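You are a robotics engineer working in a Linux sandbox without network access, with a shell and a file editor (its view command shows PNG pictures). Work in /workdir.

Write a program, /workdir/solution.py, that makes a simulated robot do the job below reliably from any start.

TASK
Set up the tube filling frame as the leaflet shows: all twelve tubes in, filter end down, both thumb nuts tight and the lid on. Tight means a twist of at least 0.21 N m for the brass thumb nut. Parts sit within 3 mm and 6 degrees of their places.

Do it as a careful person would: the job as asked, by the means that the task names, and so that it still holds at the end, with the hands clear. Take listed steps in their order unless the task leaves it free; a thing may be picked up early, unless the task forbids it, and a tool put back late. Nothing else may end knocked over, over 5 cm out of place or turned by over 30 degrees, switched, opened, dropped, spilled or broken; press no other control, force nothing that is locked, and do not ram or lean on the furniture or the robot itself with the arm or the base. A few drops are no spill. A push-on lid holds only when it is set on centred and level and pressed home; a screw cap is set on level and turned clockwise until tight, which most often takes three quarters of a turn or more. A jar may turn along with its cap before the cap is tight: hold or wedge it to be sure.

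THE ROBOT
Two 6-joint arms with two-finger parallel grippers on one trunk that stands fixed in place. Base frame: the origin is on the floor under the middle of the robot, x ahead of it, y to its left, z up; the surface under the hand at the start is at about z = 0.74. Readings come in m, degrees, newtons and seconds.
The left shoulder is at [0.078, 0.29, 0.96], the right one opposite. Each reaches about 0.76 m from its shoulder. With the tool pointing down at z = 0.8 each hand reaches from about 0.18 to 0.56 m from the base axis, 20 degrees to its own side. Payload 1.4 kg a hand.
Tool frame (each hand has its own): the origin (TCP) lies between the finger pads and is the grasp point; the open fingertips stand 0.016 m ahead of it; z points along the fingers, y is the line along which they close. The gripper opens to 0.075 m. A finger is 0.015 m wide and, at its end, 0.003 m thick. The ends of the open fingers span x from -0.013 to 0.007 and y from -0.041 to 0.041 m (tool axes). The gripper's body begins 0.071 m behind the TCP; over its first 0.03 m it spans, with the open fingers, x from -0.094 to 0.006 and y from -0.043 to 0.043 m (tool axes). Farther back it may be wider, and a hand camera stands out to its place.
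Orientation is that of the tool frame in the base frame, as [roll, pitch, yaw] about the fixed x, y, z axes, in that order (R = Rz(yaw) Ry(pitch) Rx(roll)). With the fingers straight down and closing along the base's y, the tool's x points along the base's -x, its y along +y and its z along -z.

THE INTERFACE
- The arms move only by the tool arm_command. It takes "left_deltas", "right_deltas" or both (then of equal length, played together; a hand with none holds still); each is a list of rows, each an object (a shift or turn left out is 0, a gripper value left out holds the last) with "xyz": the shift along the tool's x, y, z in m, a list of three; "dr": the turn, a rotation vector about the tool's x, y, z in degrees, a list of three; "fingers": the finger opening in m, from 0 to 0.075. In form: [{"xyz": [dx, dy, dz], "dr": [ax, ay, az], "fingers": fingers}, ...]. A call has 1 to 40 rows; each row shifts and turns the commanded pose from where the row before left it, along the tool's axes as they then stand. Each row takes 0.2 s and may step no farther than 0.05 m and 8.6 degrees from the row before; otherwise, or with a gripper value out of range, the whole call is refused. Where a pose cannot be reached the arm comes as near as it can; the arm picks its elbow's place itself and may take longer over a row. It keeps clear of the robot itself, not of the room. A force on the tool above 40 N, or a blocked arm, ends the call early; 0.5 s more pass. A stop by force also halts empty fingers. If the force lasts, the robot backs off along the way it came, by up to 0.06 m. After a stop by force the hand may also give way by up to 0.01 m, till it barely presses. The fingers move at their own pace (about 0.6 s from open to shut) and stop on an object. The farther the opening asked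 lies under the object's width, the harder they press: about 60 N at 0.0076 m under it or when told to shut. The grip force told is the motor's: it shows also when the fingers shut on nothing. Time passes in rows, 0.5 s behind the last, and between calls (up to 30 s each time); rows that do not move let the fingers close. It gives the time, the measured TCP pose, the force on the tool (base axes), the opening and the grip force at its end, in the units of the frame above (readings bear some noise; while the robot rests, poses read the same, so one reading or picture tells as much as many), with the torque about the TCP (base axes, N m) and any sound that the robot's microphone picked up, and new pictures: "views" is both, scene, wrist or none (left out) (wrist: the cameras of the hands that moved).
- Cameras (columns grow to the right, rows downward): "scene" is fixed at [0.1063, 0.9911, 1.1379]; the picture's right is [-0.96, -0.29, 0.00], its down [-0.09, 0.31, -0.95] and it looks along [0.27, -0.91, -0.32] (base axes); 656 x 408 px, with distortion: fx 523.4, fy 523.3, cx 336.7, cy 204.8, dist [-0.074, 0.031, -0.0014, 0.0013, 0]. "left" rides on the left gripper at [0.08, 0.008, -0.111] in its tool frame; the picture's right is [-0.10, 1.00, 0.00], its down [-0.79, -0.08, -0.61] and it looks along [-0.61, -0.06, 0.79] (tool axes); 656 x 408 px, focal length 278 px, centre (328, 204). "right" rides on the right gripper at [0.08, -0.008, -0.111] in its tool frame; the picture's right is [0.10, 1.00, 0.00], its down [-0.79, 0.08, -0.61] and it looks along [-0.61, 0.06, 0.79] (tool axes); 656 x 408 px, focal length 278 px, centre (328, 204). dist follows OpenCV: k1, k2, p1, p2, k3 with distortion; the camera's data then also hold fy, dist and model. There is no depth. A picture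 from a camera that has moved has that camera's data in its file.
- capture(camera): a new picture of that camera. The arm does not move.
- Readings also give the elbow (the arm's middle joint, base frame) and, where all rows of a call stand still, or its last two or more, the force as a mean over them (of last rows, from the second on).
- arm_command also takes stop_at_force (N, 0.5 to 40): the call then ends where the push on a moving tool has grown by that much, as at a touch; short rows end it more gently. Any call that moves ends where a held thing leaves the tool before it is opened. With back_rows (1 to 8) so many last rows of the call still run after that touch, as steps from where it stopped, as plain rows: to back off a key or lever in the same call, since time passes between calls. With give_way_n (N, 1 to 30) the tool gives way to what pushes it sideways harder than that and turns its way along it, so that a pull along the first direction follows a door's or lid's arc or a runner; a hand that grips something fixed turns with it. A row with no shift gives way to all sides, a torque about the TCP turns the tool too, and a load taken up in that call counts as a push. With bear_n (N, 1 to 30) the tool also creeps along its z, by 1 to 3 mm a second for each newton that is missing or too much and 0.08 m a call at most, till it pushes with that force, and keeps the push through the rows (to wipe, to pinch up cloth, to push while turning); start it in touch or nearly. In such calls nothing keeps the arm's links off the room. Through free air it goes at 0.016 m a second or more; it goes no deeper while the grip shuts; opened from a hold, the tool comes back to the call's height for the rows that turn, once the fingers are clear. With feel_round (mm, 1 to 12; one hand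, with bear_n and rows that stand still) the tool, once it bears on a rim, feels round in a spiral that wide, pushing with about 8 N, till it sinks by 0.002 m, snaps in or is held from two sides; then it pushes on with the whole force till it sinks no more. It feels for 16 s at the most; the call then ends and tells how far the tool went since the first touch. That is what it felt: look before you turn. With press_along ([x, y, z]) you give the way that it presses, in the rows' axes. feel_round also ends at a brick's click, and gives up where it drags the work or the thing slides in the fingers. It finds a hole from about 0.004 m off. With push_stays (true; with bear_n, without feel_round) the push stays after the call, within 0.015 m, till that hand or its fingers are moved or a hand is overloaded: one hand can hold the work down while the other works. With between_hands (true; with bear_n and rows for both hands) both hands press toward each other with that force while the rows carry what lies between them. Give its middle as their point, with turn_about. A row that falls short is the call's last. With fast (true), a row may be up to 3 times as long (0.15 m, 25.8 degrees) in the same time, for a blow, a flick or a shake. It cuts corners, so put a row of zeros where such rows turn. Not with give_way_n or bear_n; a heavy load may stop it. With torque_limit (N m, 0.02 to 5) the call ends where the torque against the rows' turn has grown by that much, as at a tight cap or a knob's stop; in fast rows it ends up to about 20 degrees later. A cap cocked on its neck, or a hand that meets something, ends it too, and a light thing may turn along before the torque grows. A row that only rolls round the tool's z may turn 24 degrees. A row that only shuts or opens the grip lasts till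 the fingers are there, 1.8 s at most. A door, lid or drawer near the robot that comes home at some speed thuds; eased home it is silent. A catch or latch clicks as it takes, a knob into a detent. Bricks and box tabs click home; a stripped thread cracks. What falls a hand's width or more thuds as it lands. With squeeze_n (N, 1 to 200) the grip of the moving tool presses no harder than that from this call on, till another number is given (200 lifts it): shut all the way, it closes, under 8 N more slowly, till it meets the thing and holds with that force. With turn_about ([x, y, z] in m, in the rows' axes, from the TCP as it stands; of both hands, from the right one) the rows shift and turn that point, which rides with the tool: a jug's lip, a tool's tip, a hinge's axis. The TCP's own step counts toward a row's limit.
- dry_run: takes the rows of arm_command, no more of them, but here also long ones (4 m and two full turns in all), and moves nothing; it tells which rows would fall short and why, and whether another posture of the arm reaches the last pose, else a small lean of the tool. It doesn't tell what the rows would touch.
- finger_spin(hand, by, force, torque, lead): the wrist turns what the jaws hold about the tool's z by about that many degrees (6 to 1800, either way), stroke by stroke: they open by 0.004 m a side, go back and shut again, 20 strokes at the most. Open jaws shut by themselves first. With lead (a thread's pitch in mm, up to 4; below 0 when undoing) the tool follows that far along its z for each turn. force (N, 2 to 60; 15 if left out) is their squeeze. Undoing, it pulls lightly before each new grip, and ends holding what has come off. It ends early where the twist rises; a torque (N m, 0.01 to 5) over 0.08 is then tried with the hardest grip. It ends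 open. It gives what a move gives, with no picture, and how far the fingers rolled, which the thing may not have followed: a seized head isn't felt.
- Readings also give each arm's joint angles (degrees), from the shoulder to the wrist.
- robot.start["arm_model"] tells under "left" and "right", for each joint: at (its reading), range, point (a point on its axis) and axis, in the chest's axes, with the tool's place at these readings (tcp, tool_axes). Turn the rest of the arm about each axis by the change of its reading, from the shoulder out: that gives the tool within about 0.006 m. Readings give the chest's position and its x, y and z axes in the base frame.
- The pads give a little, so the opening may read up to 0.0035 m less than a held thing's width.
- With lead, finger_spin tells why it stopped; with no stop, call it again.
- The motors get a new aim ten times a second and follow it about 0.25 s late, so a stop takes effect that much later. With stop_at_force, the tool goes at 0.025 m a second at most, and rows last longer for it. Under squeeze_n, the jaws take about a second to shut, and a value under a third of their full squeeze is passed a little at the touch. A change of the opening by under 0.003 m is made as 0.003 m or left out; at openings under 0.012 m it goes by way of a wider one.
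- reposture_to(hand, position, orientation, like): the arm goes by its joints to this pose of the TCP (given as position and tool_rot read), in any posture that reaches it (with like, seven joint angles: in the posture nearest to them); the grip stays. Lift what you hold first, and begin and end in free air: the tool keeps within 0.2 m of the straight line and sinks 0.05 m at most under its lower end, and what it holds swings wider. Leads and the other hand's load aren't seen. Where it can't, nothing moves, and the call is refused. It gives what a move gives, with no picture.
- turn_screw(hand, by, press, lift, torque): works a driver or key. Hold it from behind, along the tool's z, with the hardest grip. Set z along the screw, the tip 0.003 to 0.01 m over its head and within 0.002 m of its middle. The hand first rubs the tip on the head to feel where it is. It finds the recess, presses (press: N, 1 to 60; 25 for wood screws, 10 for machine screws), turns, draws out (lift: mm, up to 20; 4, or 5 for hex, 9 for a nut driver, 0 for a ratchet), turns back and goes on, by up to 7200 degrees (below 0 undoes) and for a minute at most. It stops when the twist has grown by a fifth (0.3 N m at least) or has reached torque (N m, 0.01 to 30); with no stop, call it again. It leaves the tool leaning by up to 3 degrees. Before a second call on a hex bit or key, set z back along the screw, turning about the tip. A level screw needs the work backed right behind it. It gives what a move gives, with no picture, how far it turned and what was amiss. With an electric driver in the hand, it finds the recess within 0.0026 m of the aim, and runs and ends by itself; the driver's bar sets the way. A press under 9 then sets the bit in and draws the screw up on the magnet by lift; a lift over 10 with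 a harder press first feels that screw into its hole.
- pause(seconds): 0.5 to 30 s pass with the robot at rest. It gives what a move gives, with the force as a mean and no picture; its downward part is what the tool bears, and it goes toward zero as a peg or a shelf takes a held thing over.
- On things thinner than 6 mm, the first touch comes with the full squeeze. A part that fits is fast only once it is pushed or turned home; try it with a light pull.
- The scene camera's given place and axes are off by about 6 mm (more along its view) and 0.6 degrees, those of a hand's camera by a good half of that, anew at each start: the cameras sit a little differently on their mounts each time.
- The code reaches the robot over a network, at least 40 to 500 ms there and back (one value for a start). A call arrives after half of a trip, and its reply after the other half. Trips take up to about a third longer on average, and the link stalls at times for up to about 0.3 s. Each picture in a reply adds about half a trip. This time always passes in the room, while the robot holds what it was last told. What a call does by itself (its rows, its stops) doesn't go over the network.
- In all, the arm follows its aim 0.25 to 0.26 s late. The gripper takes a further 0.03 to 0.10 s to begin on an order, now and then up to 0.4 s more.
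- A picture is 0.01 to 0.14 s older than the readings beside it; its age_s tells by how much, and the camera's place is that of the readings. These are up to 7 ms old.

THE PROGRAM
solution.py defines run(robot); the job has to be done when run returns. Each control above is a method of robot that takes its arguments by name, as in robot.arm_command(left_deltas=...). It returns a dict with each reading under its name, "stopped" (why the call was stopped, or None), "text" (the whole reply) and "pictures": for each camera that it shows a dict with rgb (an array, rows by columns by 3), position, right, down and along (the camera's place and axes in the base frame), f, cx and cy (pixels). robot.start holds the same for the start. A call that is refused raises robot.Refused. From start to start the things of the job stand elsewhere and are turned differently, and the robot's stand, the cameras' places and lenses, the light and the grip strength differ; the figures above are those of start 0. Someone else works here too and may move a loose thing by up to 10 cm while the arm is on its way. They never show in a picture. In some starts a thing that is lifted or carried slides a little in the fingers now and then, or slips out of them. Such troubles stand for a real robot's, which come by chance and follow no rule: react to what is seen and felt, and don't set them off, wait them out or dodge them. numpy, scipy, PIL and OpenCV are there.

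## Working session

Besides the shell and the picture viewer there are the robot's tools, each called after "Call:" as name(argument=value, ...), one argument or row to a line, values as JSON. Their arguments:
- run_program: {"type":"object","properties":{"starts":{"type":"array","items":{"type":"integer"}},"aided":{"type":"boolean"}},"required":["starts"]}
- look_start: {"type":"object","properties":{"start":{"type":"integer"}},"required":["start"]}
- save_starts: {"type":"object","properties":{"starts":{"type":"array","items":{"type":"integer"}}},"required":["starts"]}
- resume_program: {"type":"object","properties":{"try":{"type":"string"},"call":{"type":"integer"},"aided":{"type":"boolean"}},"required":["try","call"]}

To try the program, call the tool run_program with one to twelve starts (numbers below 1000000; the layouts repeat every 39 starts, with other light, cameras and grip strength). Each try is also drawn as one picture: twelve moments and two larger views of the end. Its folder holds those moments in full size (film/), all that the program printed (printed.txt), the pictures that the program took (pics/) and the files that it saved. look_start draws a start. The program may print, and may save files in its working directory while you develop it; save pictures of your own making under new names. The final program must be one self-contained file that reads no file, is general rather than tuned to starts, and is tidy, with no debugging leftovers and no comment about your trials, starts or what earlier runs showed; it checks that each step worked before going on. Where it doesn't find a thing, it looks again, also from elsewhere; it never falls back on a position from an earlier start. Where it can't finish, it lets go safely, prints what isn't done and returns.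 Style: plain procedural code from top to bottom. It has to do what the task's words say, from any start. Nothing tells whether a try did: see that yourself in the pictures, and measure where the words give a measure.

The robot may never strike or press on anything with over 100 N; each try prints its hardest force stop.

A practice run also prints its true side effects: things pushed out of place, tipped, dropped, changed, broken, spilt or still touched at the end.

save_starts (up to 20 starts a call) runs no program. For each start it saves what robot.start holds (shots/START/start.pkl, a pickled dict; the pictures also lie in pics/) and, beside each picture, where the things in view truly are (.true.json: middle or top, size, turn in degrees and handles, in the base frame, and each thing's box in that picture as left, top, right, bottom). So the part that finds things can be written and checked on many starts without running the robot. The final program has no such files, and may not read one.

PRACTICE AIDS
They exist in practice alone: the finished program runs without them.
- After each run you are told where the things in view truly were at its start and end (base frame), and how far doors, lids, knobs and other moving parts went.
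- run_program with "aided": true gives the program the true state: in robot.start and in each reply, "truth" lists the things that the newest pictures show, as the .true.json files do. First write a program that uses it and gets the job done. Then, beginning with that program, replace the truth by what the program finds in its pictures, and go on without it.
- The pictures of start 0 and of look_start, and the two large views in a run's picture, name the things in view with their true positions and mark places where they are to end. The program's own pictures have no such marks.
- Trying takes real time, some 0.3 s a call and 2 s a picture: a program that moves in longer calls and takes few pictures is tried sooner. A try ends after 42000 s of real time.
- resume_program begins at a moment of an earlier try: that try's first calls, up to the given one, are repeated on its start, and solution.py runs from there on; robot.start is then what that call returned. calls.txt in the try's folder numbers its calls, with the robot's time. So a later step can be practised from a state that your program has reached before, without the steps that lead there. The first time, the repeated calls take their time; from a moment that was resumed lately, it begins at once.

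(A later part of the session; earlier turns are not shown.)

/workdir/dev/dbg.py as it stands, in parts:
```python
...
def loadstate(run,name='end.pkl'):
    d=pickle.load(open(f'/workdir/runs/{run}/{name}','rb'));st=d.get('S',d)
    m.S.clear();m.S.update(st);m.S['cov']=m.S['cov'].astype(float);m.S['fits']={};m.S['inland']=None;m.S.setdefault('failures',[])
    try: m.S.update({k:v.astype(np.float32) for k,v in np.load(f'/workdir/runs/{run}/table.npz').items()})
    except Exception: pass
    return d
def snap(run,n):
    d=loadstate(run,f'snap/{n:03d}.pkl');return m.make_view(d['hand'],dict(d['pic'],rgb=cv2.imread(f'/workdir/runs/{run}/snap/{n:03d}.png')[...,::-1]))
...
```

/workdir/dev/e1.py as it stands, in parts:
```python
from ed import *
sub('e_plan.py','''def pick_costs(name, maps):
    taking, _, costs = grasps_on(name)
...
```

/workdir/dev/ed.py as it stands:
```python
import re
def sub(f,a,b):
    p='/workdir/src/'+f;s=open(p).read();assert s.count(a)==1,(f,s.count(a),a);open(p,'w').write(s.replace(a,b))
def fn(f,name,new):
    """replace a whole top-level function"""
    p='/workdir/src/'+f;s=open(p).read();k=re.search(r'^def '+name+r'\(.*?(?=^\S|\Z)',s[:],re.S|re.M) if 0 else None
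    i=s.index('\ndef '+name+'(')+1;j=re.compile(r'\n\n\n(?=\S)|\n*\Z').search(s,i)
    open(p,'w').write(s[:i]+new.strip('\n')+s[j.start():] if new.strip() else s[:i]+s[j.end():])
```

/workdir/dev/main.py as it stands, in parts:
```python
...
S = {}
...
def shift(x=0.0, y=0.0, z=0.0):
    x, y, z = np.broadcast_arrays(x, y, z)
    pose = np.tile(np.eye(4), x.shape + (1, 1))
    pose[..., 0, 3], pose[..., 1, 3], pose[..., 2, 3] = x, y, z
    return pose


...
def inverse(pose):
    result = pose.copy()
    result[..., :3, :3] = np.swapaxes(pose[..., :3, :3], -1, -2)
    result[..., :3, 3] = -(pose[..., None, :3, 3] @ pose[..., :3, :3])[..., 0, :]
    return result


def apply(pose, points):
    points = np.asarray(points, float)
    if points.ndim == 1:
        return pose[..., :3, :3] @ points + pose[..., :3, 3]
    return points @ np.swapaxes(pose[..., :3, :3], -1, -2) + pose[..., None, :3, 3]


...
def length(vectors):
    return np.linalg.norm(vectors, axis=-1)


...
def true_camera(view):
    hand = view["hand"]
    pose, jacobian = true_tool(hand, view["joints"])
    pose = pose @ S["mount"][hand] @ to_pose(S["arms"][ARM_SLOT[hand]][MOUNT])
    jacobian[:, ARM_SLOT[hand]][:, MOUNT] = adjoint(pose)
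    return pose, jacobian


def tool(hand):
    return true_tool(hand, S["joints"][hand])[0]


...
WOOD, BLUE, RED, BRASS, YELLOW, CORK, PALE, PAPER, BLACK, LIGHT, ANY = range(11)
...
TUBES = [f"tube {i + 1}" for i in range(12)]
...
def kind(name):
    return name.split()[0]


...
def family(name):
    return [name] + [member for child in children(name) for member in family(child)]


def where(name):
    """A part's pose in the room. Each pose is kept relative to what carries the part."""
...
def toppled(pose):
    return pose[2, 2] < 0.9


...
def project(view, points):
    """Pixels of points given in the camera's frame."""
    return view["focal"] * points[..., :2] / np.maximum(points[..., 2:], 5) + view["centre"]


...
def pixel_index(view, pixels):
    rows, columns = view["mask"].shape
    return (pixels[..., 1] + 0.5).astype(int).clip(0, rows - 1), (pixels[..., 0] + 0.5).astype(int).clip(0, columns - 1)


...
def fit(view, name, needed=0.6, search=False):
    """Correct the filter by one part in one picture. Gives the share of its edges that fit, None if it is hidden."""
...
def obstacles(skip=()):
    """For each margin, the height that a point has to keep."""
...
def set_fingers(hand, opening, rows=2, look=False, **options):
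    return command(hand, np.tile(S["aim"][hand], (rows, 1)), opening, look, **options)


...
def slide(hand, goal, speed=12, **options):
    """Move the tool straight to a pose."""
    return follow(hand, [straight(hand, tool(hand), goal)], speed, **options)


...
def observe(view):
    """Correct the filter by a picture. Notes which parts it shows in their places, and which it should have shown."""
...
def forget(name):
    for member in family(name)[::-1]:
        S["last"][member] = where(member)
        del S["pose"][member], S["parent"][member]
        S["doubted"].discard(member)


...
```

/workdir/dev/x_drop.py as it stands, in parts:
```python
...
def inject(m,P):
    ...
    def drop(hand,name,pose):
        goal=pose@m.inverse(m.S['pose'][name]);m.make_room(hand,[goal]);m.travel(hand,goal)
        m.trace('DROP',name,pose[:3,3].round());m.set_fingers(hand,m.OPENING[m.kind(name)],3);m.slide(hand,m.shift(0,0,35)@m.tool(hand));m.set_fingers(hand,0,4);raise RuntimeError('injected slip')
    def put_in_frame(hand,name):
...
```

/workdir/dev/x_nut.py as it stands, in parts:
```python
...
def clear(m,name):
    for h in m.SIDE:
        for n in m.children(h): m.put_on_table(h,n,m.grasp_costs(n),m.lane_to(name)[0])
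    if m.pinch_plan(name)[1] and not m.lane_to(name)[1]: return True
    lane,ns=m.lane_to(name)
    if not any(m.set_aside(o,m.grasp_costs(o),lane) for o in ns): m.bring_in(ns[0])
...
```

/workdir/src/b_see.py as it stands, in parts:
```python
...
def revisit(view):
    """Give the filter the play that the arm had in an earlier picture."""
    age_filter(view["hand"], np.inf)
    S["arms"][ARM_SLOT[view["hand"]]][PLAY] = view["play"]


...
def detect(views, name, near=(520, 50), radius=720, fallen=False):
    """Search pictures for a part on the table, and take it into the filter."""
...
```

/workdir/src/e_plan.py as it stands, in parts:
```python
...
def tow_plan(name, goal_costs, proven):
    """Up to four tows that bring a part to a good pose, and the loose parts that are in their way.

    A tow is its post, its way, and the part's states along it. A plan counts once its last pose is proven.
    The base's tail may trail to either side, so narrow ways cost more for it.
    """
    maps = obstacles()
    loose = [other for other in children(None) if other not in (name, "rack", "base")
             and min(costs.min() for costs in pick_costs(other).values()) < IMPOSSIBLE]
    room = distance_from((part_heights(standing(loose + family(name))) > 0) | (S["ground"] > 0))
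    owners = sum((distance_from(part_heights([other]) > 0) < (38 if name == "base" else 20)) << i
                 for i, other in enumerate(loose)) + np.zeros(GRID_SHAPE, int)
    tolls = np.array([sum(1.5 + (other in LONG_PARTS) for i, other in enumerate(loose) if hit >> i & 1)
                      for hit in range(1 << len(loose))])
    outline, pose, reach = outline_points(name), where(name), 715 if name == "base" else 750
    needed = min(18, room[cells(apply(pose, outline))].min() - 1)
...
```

```bash
cd /workdir/dev; export PYTHONPATH=.:$PYTHONPATH; sed -i 's/^    maps = obstacles()\n    loose/XX/' ../src/e_plan.py; python3 - <<'E'
from ed import *
sub('e_plan.py','''    maps = obstacles()
    loose = [''','''    loose = [''')
E
python3 -c "import build"; cat > t143.py <<'E'
from dbg import *
import glob,os
m.picture=lambda h:{}
for run in ('066_start1287','066_start1290','066_start1293'):
    for f in sorted(glob.glob(f'/workdir/runs/{run}/snap/*.pkl')):
        n=int(os.path.basename(f)[:3]);d=loadstate(run,f'snap/{n:03d}.pkl')
        ly=[t for t in m.TUBES if t in m.S['pose'] and m.S['parent'][t] is None and m.toppled(m.where(t))]
        if not ly: continue
        v=snap(run,n)
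        for t in ly:
            sh=m.fit(v,t)
            if sh is None: continue
            C=m.inverse(m.true_camera(v)[0]);out=[]
            for zs in (np.arange(5,26,2.),130-np.arange(5,26,2.)):
                p=m.apply(C@m.where(t),np.c_[0*zs,0*zs,zs]);ix=m.pixel_index(v,m.project(v,p));ok=~v['mask'][ix]
                out+= [v['maps'][m.CORK][ix][ok].astype(float).mean() if ok.any() else -1,ok.mean()]
            print(run[-4:],n,t,round(sh,2),np.round(out,2),m.where(t)[:3,3].round(),round(m.length(m.apply(C@m.where(t),(0,0,65)))))
E
python3 t143.py
```

```text
1287 53 tube 12 0.81 [0.43 1.   0.   1.  ] [394. 491.   4.] 224
1287 54 tube 12 0.84 [0.42 1.   0.   1.  ] [394. 491.   4.] 238
1287 69 tube 10 0.71 [0.46 1.   0.   1.  ] [502. 379.   4.] 234
1287 70 tube 10 0.84 [0.48 1.   0.   1.  ] [502. 378.   4.] 239
1287 83 tube 8 0.59 [0.   1.   0.56 1.  ] [263. 530.   4.] 244
1287 84 tube 8 0.66 [0.   1.   0.53 1.  ] [262. 530.   4.] 244
1287 85 tube 8 0.62 [0.   1.   0.65 1.  ] [261. 530.   4.] 235
1287 90 tube 8 0.66 [ 0.  1. -1.  0.] [291. 584.   4.] 232
1287 91 tube 8 0.7 [ 0.  1. -1.  0.] [292. 584.   4.] 204
1287 118 tube 8 0.26 [0. 1. 0. 1.] [197. 315.   4.] 229
1287 119 tube 8 0.28 [0.   1.   0.   0.55] [197. 315.   4.] 230
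1287 121 tube 8 0.28 [0. 1. 0. 1.] [207. 215.   4.] 267
1287 122 tube 8 0.27 [0. 1. 0. 1.] [207. 215.   4.] 297
1287 124 tube 8 0.0 [0. 1. 0. 1.] [200. 237.   4.] 282
1287 125 tube 8 0.27 [0. 1. 0. 1.] [201. 237.   4.] 248
1287 127 tube 8 0.21 [0.   1.   0.   0.55] [201. 237.   4.] 308
1287 128 tube 8 0.31 [0. 1. 0. 1.] [201. 237.   4.] 303
1287 131 tube 8 0.84 [0.55 1.   0.   1.  ] [300. 445.   4.] 234
1290 60 tube 9 0.78 [0.69 1.   0.   1.  ] [486. 424.   4.] 238
1290 61 tube 9 0.92 [0.55 0.27 0.   1.  ] [484. 424.   4.] 218
1290 64 tube 9 0.93 [0.59 0.18 0.   1.  ] [465. 399.   4.] 217
1290 65 tube 9 0.89 [0.49 1.   0.   1.  ] [465. 399.   4.] 233
1290 80 tube 7 0.74 [0.81 1.   0.   1.  ] [378. 616.   4.] 253
1290 81 tube 7 0.86 [0.51 0.27 0.   1.  ] [378. 615.   4.] 216
1290 82 tube 7 0.0 [0. 1. 0. 1.] [378. 615.   4.] 246
1290 83 tube 7 0.0 [0. 1. 0. 1.] [378. 615.   4.] 246
1290 84 tube 7 0.0 [0. 1. 0. 1.] [378. 615.   4.] 236
1290 85 tube 7 0.0 [0. 1. 0. 1.] [378. 615.   4.] 236
1290 88 tube 7 0.83 [0.79 1.   0.   1.  ] [325. 663.   4.] 291
1290 89 tube 7 1.0 [-1.  0.  0.  1.] [325. 663.   4.] 195
1290 92 tube 7 1.0 [-1.  0.  0.  1.] [403. 558.   4.] 189
1290 93 tube 7 0.88 [0.53 1.   0.   1.  ] [403. 559.   4.] 241
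1290 112 tube 11 0.72 [0.73 1.   0.   1.  ] [503. 381.   4.] 242
1290 113 tube 11 0.9 [0.59 0.18 0.   1.  ] [503. 382.   4.] 219
1290 116 tube 11 0.96 [0.6  0.27 0.   1.  ] [469. 350.   4.] 213
1290 117 tube 11 0.89 [0.46 1.   0.   1.  ] [469. 351.   4.] 228
1290 120 tube 11 0.83 [0.57 1.   0.   1.  ] [521. 370.   4.] 226
1290 121 tube 11 0.91 [0.55 1.   0.   1.  ] [520. 369.   4.] 233
1293 53 tube 1 0.59 [0.   1.   0.32 1.  ] [677. 473.   4.] 283
1293 54 tube 1 0.59 [0.   1.   0.32 1.  ] [677. 473.   4.] 283
1293 55 tube 1 0.56 [0.   1.   0.27 1.  ] [677. 473.   4.] 245
1293 56 tube 1 0.56 [0.   1.   0.28 1.  ] [677. 473.   4.] 245
1293 57 tube 1 0.67 [0.   1.   0.76 0.09] [667. 470.   4.] 210
1293 78 tube 1 0.52 [0. 1. 0. 1.] [ 664. -166.    4.] 258
1293 79 tube 1 0.36 [0. 1. 0. 1.] [ 664. -166.    4.] 275
1293 84 tube 1 0.04 [0. 1. 0. 1.] [259.  46.   4.] 232
1293 85 tube 1 0.46 [0. 1. 0. 1.] [259.  46.   4.] 245
1293 87 tube 1 0.28 [0.   1.   0.01 1.  ] [ 263. -231.    4.] 238
1293 88 tube 1 0.07 [0. 1. 0. 1.] [ 263. -231.    4.] 241
1293 92 tube 1 0.29 [0. 1. 0. 1.] [259. -72.   4.] 234
1293 93 tube 1 0.42 [0. 1. 0. 1.] [259. -72.   4.] 244
1293 95 tube 1 0.3 [0. 1. 0. 1.] [258. -86.   4.] 239
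1293 96 tube 1 0.3 [0. 1. 0. 1.] [258. -86.   4.] 244
1293 98 tube 1 0.12 [0. 1. 0. 1.] [276. -56.   4.] 281
1293 99 tube 1 0.07 [0. 1. 0. 1.] [276. -56.   4.] 250
1293 101 tube 1 0.31 [0. 1. 0. 1.] [250. -27.   4.] 243
1293 102 tube 1 0.33 [0. 1. 0. 1.] [250. -27.   4.] 236
1293 104 tube 1 0.29 [0. 1. 0. 1.] [250. -25.   4.] 237
1293 105 tube 1 0.35 [0. 1. 0. 1.] [250. -25.   4.] 252
1293 107 tube 1 0.32 [0. 1. 0. 1.] [252. -43.   4.] 263
1293 108 tube 1 0.3 [0. 1. 0. 1.] [252. -43.   4.] 238
1293 110 tube 1 0.33 [0. 1. 0. 1.] [251. -50.   4.] 255
1293 111 tube 1 0.31 [0. 1. 0. 1.] [251. -50.   4.] 225
1293 113 tube 1 0.29 [0. 1. 0. 1.] [250. -48.   4.] 218
1293 118 tube 1 0.32 [0.   1.   0.   0.73] [257. 122.   4.] 218
1293 119 tube 1 0.07 [0. 1. 0. 1.] [257. 122.   4.] 246
1293 120 tube 1 0.02 [0. 1. 0. 1.] [257. 122.   4.] 214
1293 143 tube 3 0.84 [0.58 1.   0.   1.  ] [507. 210.   4.] 229
1293 144 tube 3 0.89 [0.63 1.   0.   0.91] [508. 210.   4.] 229
1293 167 tube 5 0.72 [0.   1.   0.54 1.  ] [562. 493.   4.] 244
1293 168 tube 5 0.73 [ 0.  1. -1.  0.] [562. 493.   4.] 216
1293 188 tube 5 0.28 [0. 1. 0. 1.] [252. 441.   4.] 239
1293 189 tube 5 0.29 [0. 1. 0. 1.] [252. 442.   4.] 245
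1293 191 tube 5 0.28 [0. 1. 0. 1.] [252. 443.   4.] 237
1293 192 tube 5 0.35 [0. 1. 0. 1.] [252. 443.   4.] 255
1293 194 tube 5 0.28 [0. 1. 0. 1.] [252. 442.   4.] 253
1293 195 tube 5 0.3 [0. 1. 0. 1.] [252. 442.   4.] 253
1293 196 tube 5 0.3 [0. 1. 0. 1.] [252. 442.   4.] 260
1293 198 tube 5 0.28 [0. 1. 0. 1.] [251. 442.   4.] 232
1293 199 tube 5 0.34 [0. 1. 0. 1.] [251. 442.   4.] 245
1293 200 tube 5 0.34 [0. 1. 0. 1.] [251. 442.   4.] 245
1293 202 tube 5 0.84 [0.58 1.   0.   1.  ] [313.  59.   4.] 244
1293 203 tube 5 0.87 [0.45 1.   0.   1.  ] [314.  59.   4.] 242
```

```bash
cd /workdir/dev; export PYTHONPATH=.:$PYTHONPATH; grep -n "def lattice" -A6 ../src/c_space.py; cat > e2.py <<'E'
from ed import *
fn('b_see.py','trial_share','''def corked(view, name):
    """Whether a picture has the cork's colour at a tube's filter end."""
    points = apply(inverse(true_camera(view)[0]) @ where(name), np.outer(np.arange(5, 26, 2), (0, 0, 1)))
    return points[:, 2].min() > 45 and view["maps"][CORK][pixel_index(view, project(view, points))].mean() > 0.12


def trial_share(views, name):
    """Fit a part and what it carries to pictures. It doesn't count where it has slid onto its twin.

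    A lying tube would also fit the wrong way round, but for its cork, and the rack a hole aside, but for two tubes.
    """
    shares, possible = {member: [] for member in family(name)[::-1]}, not (name in TUBES and toppled(where(name)))
    for view in views:
        if len(views) > 1:
            revisit(view)
        for member, found in shares.items():
            found += [share for share in [fit(view, member)] if share is not None]
        possible = possible or corked(view, name)
    if not possible or sum(length((where(other) - where(name))[:3, 3]) < 7 for other in S["pose"]) > 1:
        return 0
    worst = sorted(np.mean(found) for member, found in shares.items() if found and member in TUBES)[:2]
    return min(np.mean(sum(shares.values(), []) or [0]), 0.35 + np.mean(worst) if worst and name == "rack" else 1)
''')
E
python3 e2.py; python3 -c "import build"; cat > t144.py <<'E'
from dbg import *
m.picture=lambda h:{}
for run,ns,name in (('066_start1293',(51,52),'tube 1'),('066_start1287',(81,82),'tube 8'),('066_start1293',(165,166),'tube 5'),('066_start1287',(51,52),'tube 12'),('066_start1287',(67,68),'tube 10'),('066_start1290',(58,59),'tube 9'),('066_start1290',(78,79),'tube 7'),('066_start1290',(110,111),'tube 11'),('066_start1293',(141,142),'tube 3'),('066_start1293',(66,67,68),'tube 1'),('066_start1293',(67,68,70,71),'tube 1'),('066_start1293',(90,91),'tube 1')):
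    vs=[]
    for n in ns:
        v=snap(run,n);m.observe(v);vs.append(v)
    m.S['pose'].pop(name,None);m.S['parent'].pop(name,None)
    last=m.S['last'][name];t=time.time()
    r=m.detect(vs,name,last[:2,3],220,fallen=True)
    print(run,ns,name,round(r,2),(m.where(name)[:3,3].round(),m.where(name)[:3,2].round(2)) if r else '',round(time.time()-t,1))
E
python3 t144.py; grep -n "detect (" -A1 ../runs/066_start12{87,90,93}/trace.txt | grep -B1 "= 0\.[0-9]" | grep "detect (,) tube" | cut -c1-120
```

```text
21:def lattice(low, high, spacing):
22-    """Points on the faces of a box."""
23-    axes = [np.linspace(a, b, int(np.ceil((b - a) / spacing)) + 1) for a, b in zip(low, high)]
24-    points = np.stack(np.meshgrid(*axes), -1).reshape(-1, 3)
25-    return points[((points == low) | (points == high)).any(1)]
26-
27-
066_start1293 (51, 52) tube 1 0.75 (array([550., 421.,   4.]), array([0.92, 0.4 , 0.  ])) 0.4
066_start1287 (81, 82) tube 8 0.67 (array([381., 582.,   4.]), array([-0.92, -0.4 ,  0.  ])) 0.5
066_start1293 (165, 166) tube 5 0.76 (array([474., 395.,   4.]), array([ 0.66,  0.75, -0.  ])) 0.5
066_start1287 (51, 52) tube 12 0.59 (array([394., 491.,   4.]), array([-0.76,  0.65,  0.  ])) 0.3
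066_start1287 (67, 68) tube 10 0.74 (array([503., 379.,   4.]), array([-0.36, -0.93,  0.  ])) 0.4
066_start1290 (58, 59) tube 9 0.69 (array([483., 425.,   4.]), array([ 0.84, -0.55,  0.  ])) 0.2
066_start1290 (78, 79) tube 7 0.71 (array([380., 617.,   4.]), array([ 0.9 ,  0.44, -0.  ])) 0.4
066_start1290 (110, 111) tube 11 0.68 (array([503., 380.,   4.]), array([ 0.96, -0.28,  0.  ])) 0.4
066_start1293 (141, 142) tube 3 0.73 (array([507., 211.,   4.]), array([-0.72, -0.7 , -0.  ])) 0.4
066_start1293 (66, 67, 68) tube 1 0  0.7
066_start1293 (67, 68, 70, 71) tube 1 0  1.1
066_start1293 (90, 91) tube 1 0  0.5
../runs/066_start1287/trace.txt:96:c106 p52 t314    detect (,) tube 12 [400.4 486. ] 170
../runs/066_start1287/trace.txt:135:c153 p68 t422    detect (,) tube 10 [505.  384.2] 170
../runs/066_start1287/trace.txt:172:c192 p82 t519    detect (,) tube 8 [386.4 585. ] 170
../runs/066_start1290/trace.txt:105:c160 p59 t394    detect (,) tube 9 [478.3 428.1] 170
../runs/066_start1290/trace.txt:157:c222 p79 t542    detect (,) tube 7 [368.4 611.4] 170
../runs/066_start1290/trace.txt:179:c244 p87 t590     detect (,) tube 7 [378.  615.5] 170
../runs/066_start1290/trace.txt:236:c312 p111 t746    detect (,) tube 11 [494.2 382.9] 170
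../runs/066_start1293/trace.txt:102:c161 p52 t389    detect (,) tube 1 [535.5 412.8] 170
../runs/066_start1293/trace.txt:197:c217 p91 t560    detect (,) tube 1 [ 263.3 -230.9] 170
../runs/066_start1293/trace.txt:357:c305 p142 t822    detect (,) tube 3 [514.9 213.3] 170
../runs/066_start1293/trace.txt:415:c373 p166 t960    detect (,) tube 5 [473.7 387.7] 170
```

```bash
cd /workdir/dev; python3 - <<'E'
s=open('x_drop.py').read()
s=s.replace("m.set_fingers(hand,m.OPENING[m.kind(name)],3);m.slide(hand,m.shift(0,0,35)@m.tool(hand));m.set_fingers(hand,0,4);raise RuntimeError('injected slip')",
"m.set_fingers(hand,m.OPENING[m.kind(name)],3);m.forget(name);raise RuntimeError('injected slip')")
s=s.replace("raise RuntimeError('injected slip')","m.S['failures'].clear();raise RuntimeError('injected slip')")
open('x_drop.py','w').write(s)
E
cat ../solution.py
```

```text
import sys;sys.path.insert(0,'/workdir/dev')
import harness,x_drop
def run(robot): harness.job(robot,before=x_drop.inject,tubes=3,tight=False)
```

Call:
run_program(
  starts=[1297,1300],
)

```text
start 1297: the program ran to its end; ended at 1305 s after 552 calls; force stops 0; side effects: none; picture: runs/067_start1297/film.png
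truly, at the start (base frame, m): filling frame base middle [0.515, -0.004, 0.816], turned -87.0 degrees; red rubber pad middle [0.656, 0.322, 0.744], turned 101.0 degrees; white tube block middle [0.479, 0.307, 0.755], turned -91.0 degrees; cork-tipped tube middle [0.351, 0.28, 0.796], turned -91.0 degrees; cork-tipped tube middle [0.35, 0.248, 0.796], turned -91.0 degrees; cork-tipped tube middle [0.35, 0.216, 0.796], turned -91.0 degrees; cork-tipped tube middle [0.349, 0.184, 0.796], turned -91.0 degrees; cork-tipped tube middle [0.348, 0.152, 0.796], turned -91.0 degrees; cork-tipped tube middle [0.348, 0.12, 0.796], turned -91.0 degrees; cork-tipped tube middle [0.315, 0.281, 0.796], turned -91.0 degrees; cork-tipped tube middle [0.314, 0.249, 0.796], turned -91.0 degrees; cork-tipped tube middle [0.314, 0.217, 0.796], turned -91.0 degrees; cork-tipped tube middle [0.313, 0.185, 0.796], turned -91.0 degrees; cork-tipped tube middle [0.312, 0.153, 0.796], turned -91.0 degrees; cork-tipped tube middle [0.312, 0.121, 0.796], turned -91.0 degrees; black sleeve middle [0.436, -0.061, 0.775], turned -76.0 degrees
truly, at the end (base frame, m): filling frame base middle [0.398, -0.025, 0.816], turned -128.0 degrees; red rubber pad middle [0.398, -0.025, 0.76], turned 52.0 degrees; white tube block middle [0.398, -0.024, 0.779], turned -128.0 degrees; cork-tipped tube middle [0.358, 0.28, 0.796], turned -93.0 degrees; cork-tipped tube middle [0.356, 0.248, 0.796], turned -93.0 degrees; cork-tipped tube middle [0.354, 0.216, 0.796], turned -93.0 degrees; cork-tipped tube middle [0.353, 0.184, 0.796], turned -93.0 degrees; cork-tipped tube middle [0.351, 0.152, 0.796], turned -93.0 degrees; cork-tipped tube middle [0.349, 0.12, 0.796], turned -93.0 degrees; cork-tipped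 tube middle [0.317, 0.186, 0.796], turned -93.0 degrees; cork-tipped tube middle [0.315, 0.154, 0.796], turned -93.0 degrees; cork-tipped tube middle [0.313, 0.122, 0.796], turned -93.0 degrees; black sleeve middle [0.467, 0.064, 0.829], turned -56.0 degrees; black sleeve middle [0.329, -0.113, 0.829], turned -166.0 degrees; funnel tray middle [0.398, -0.025, 0.877], turned 52.0 degrees; yellow lid middle [0.398, -0.024, 0.897], turned -128.0 degrees
done to ['lid'] 552 calls 1305 s 117 cpu 8 retries 342 MB

start 1300: the program ran to its end; ended at 1072 s after 476 calls; force stops 0; side effects: none; picture: runs/067_start1300/film.png
truly, at the start (base frame, m): filling frame base middle [0.471, 0.208, 0.816], turned 11.0 degrees; red rubber pad middle [0.638, 0.475, 0.744], turned -92.0 degrees; white tube block middle [0.496, 0.497, 0.755], turned -98.0 degrees; cork-tipped tube middle [0.369, 0.531, 0.796], turned -75.0 degrees; cork-tipped tube middle [0.377, 0.5, 0.796], turned -75.0 degrees; cork-tipped tube middle [0.385, 0.469, 0.796], turned -75.0 degrees; cork-tipped tube middle [0.393, 0.438, 0.796], turned -75.0 degrees; cork-tipped tube middle [0.401, 0.407, 0.796], turned -75.0 degrees; cork-tipped tube middle [0.41, 0.376, 0.796], turned -75.0 degrees; cork-tipped tube middle [0.334, 0.522, 0.796], turned -75.0 degrees; cork-tipped tube middle [0.342, 0.491, 0.796], turned -75.0 degrees; cork-tipped tube middle [0.35, 0.46, 0.796], turned -75.0 degrees; cork-tipped tube middle [0.358, 0.429, 0.796], turned -75.0 degrees; cork-tipped tube middle [0.367, 0.398, 0.796], turned -75.0 degrees; cork-tipped tube middle [0.375, 0.367, 0.796], turned -75.0 degrees; black sleeve middle [0.674, 0.072, 0.775], turned 93.0 degrees
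truly, at the end (base frame, m): filling frame base middle [0.424, 0.235, 0.816], turned 0.0 degrees; red rubber pad middle [0.424, 0.235, 0.76], turned -180.0 degrees; white tube block middle [0.424, 0.235, 0.779], turned -180.0 degrees; cork-tipped tube middle [0.369, 0.531, 0.796], turned -75.0 degrees; cork-tipped tube middle [0.378, 0.5, 0.796], turned -75.0 degrees; cork-tipped tube middle [0.386, 0.469, 0.796], turned -75.0 degrees; cork-tipped tube middle [0.395, 0.439, 0.796], turned -75.0 degrees; cork-tipped tube middle [0.403, 0.408, 0.796], turned -75.0 degrees; cork-tipped tube middle [0.411, 0.377, 0.796], turned -75.0 degrees; cork-tipped tube middle [0.334, 0.522, 0.796], turned -75.0 degrees; cork-tipped tube middle [0.343, 0.491, 0.796], turned -75.0 degrees; cork-tipped tube middle [0.351, 0.46, 0.796], turned -75.0 degrees; cork-tipped tube middle [0.466, 0.222, 0.814], turned -60.0 degrees; cork-tipped tube middle [0.494, 0.25, 0.814], turned -72.0 degrees; cork-tipped tube middle [0.494, 0.222, 0.814], turned -87.0 degrees; black sleeve middle [0.537, 0.236, 0.829], turned 109.0 degrees
done to ['lid'] 476 calls 1072 s 90 cpu 7 retries 366 MB
```

```bash
cd /workdir/runs; for r in 067_start1297 067_start1300; do echo $r; grep -n "DROP\|pick .* \(tube\|lid\)\|PRINT\|put_on_table\|SKIP\|let_go .* \(tube\|lid\)" $r/trace.txt | cut -c1-130 | head -60; done
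```

```text
067_start1297
9:c25 p19 t101    put_on_table right sleeve 2 {} #550
74:c120 p46 t308   pick left tube 12 (<0,2,89>,<0,2,89>)
79:c130 p48 t335   DROP tube 12 [383. 505.  25.]
81:c131 p48 t337   PRINT Trying again: injected slip
90:c136 p51 t346   pick left tube 12 (<14,-0,66>,<14,-0,66>)
96:c144 p53 t371   put_on_table left tube 12 {}
98:c149 p54 t391    let_go left tube 12 None <331,514,4> #6
100:c151 p55 t395   pick left tube 12 (<15,-0,85>,<15,-0,85>)
118:c171 p63 t443    let_go left tube 12 block <349,-90,24> #6
121:c173 p64 t447   pick left tube 10 (<0,2,89>,<0,2,89>)
126:c182 p66 t472   DROP tube 10 [467. 484.  25.]
128:c183 p66 t474   PRINT Trying again: injected slip
137:c188 p69 t485   pick left tube 10 (<15,-0,69>,<15,-0,69>)
141:c196 p70 t507   PRINT Trying again: the fingers met 0 mm instead of the 
159:c205 p77 t527   pick left tube 10 (<14,-0,77>,<14,-0,77>)
165:c214 p79 t556   put_on_table left tube 10 {}
167:c217 p80 t572    let_go left tube 10 None <466,423,4> #6
169:c219 p81 t576   pick left tube 10 (<15,-0,80>,<15,-0,80>)
190:c239 p90 t623    let_go left tube 10 block <366,-67,24> #6
193:c241 p91 t628   pick left tube 8 (<0,2,89>,<0,2,89>)
198:c250 p93 t653   DROP tube 8 [436. 375.  25.]
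200:c251 p93 t655   PRINT Trying again: injected slip
209:c256 p96 t664   pick left tube 8 (<14,0,84>,<14,0,84>)
215:c264 p98 t684   put_on_table left tube 8 {}
217:c268 p99 t697    let_go left tube 8 None <434,385,0> #6
219:c270 p100 t701   pick left tube 8 (<0,-2,89>,<0,-2,89>)
247:c302 p114 t770    let_go left tube 8 block <384,-45,24> #6
375:c464 p171 t1078   pick right lid (<0,2,28>,<0,2,28>)
380:c472 p173 t1105   DROP lid [365. -13. 191.]
382:c473 p173 t1106   PRINT Trying again: injected slip
391:c479 p176 t1121   pick right lid (<3,-1,30>,<3,-1,30>)
396:c487 p178 t1141   DROP lid [416.   9. 191.]
398:c488 p178 t1142   PRINT Trying again: injected slip
444:c506 p193 t1197   PRINT Trying again: the lid is nowhere to be seen
449:c509 p194 t1204   pick left lid (<-0,-4,30>,<-0,-4,30>)
451:c512 p195 t1214   pick left lid (<-0,-4,30>,<-0,-4,30>)
456:c519 p197 t1232   DROP lid [373. -33. 191.]
458:c520 p197 t1234   PRINT Trying again: injected slip
467:c527 p200 t1247   pick left lid (<-0,-4,30>,<-0,-4,30>)
486:c546 p209 t1289    let_go left lid tray <380,-25,144> #6
067_start1300
63:c94 p41 t230   pick left tube 2 (<2,0,89>,<2,0,89>)
68:c104 p43 t255   DROP tube 2 [514. 501.  25.]
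70:c105 p43 t256   PRINT Trying again: injected slip
79:c110 p46 t268   pick left tube 2 (<15,-0,69>,<15,-0,69>)
85:c120 p48 t292   put_on_table left tube 2 {}
87:c124 p49 t305    let_go left tube 2 None <521,471,4> #6
89:c126 p50 t309   pick left tube 2 (<15,-0,83>,<15,-0,83>)
107:c148 p58 t354    let_go left tube 2 block <486,220,24> #6
113:c152 p60 t363   pick left tube 4 (<0,2,89>,<0,2,89>)
118:c161 p62 t386   DROP tube 4 [514. 479.  25.]
120:c162 p62 t387   PRINT Trying again: injected slip
129:c167 p65 t396   pick left tube 4 (<15,0,81>,<15,0,81>)
147:c184 p73 t435    let_go left tube 4 block <486,248,24> #6
150:c186 p74 t440   pick left tube 6 (<0,2,89>,<0,2,89>)
155:c196 p76 t470   DROP tube 6 [480. 569.  25.]
157:c197 p76 t471   PRINT Trying again: injected slip
166:c202 p79 t482   pick left tube 6 (<15,-0,69>,<15,-0,69>)
172:c212 p81 t505   put_on_table left tube 6 {}
174:c216 p82 t519    let_go left tube 6 None <420,609,4> #6
176:c218 p83 t522   pick left tube 6 (<15,-0,85>,<15,-0,85>)
194:c241 p91 t570    let_go left tube 6 block <459,219,24> #6
293:c365 p132 t834   PRINT Trying again: the fingers met 0 mm instead of the 
334:c407 p154 t915   pick left lid (<-5,1,30>,<-5,1,30>)
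339:c420 p156 t945   DROP lid [417. 221. 191.]
341:c421 p156 t946   PRINT Trying again: injected slip
352:c427 p159 t959   pick left lid (<-1,2,28>,<-1,2,28>)
357:c435 p161 t978   DROP lid [443. 235. 191.]
359:c436 p161 t979   PRINT Trying again: injected slip
364:c440 p162 t986   pick left lid (<-2,1,28>,<-2,1,28>)
369:c447 p164 t1005   DROP lid [406. 237. 191.]
371:c448 p164 t1007   PRINT Trying again: injected slip
380:c453 p167 t1021   pick left lid (<-1,2,28>,<-1,2,28>)
398:c470 p175 t1056    let_go left lid tray <417,234,143> #6
```

```bash
cd /workdir/dev; export PYTHONPATH=.:$PYTHONPATH; python3 -c "import build"; awk 'length>120{print FILENAME": "FNR}' main.py; python3 - <<'E'
import ast,re,collections
src=open('main.py').read();t=ast.parse(src)
names=collections.Counter(re.findall(r'\b\w+\b',src))
for n in t.body:
    if isinstance(n,ast.FunctionDef):
        if names[n.name]<2 and n.name!='run': print('unused fn',n.name)
        st={x.id for x in ast.walk(n) if isinstance(x,ast.Name) and isinstance(x.ctx,ast.Store)}|{a.arg for a in n.args.args}
        ld={x.id for x in ast.walk(n) if isinstance(x,ast.Name) and isinstance(x.ctx,ast.Load)}
        if st-ld-{'_'}: print(n.name,'unused',st-ld-{'_'})
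    if isinstance(n,ast.Assign):
        for x in ast.walk(n):
            if isinstance(x,ast.Name) and isinstance(x.ctx,ast.Store) and names[x.id]<2: print('unused const',x.id)
print([n.name for n in ast.walk(t) if isinstance(n,ast.ClassDef)], re.findall(r'open\(|truth|pickle|imwrite|trace|/workdir',src))
E
cp main.py final_068.py; cp main.py ../solution.py; rm -rf ../v/src_068; cp -r ../src ../v/src_068; wc -l ../solution.py; head -30 ../solution.py
```

```text
[] []
2575 ../solution.py
"""Set up the tube filling frame: pad, block, twelve tubes, sleeves, tray, thumb nuts and lid.

Lengths are in mm, angles in radians, and z counts from the table top. One Kalman filter holds the errors of both
arms and the poses of all parts; every picture of a hand camera corrects it by the parts' edges.
"""
import itertools

import cv2
import numpy as np
from scipy.spatial.transform import Rotation

DEG = np.pi / 180
TABLE_HEIGHT = 740.0
SIDE = {"left": 1, "right": -1}
OTHER = {"left": "right", "right": "left"}
S = {}

# ---------------------------------------------------------------- rigid motions


def shift(x=0.0, y=0.0, z=0.0):
    x, y, z = np.broadcast_arrays(x, y, z)
    pose = np.tile(np.eye(4), x.shape + (1, 1))
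    pose[..., 0, 3], pose[..., 1, 3], pose[..., 2, 3] = x, y, z
    return pose


def turn(axis, angle):
    pose = np.tile(np.eye(4), np.shape(angle) + (1, 1))
    i, j = (axis + 1) % 3, (axis + 2) % 3
```

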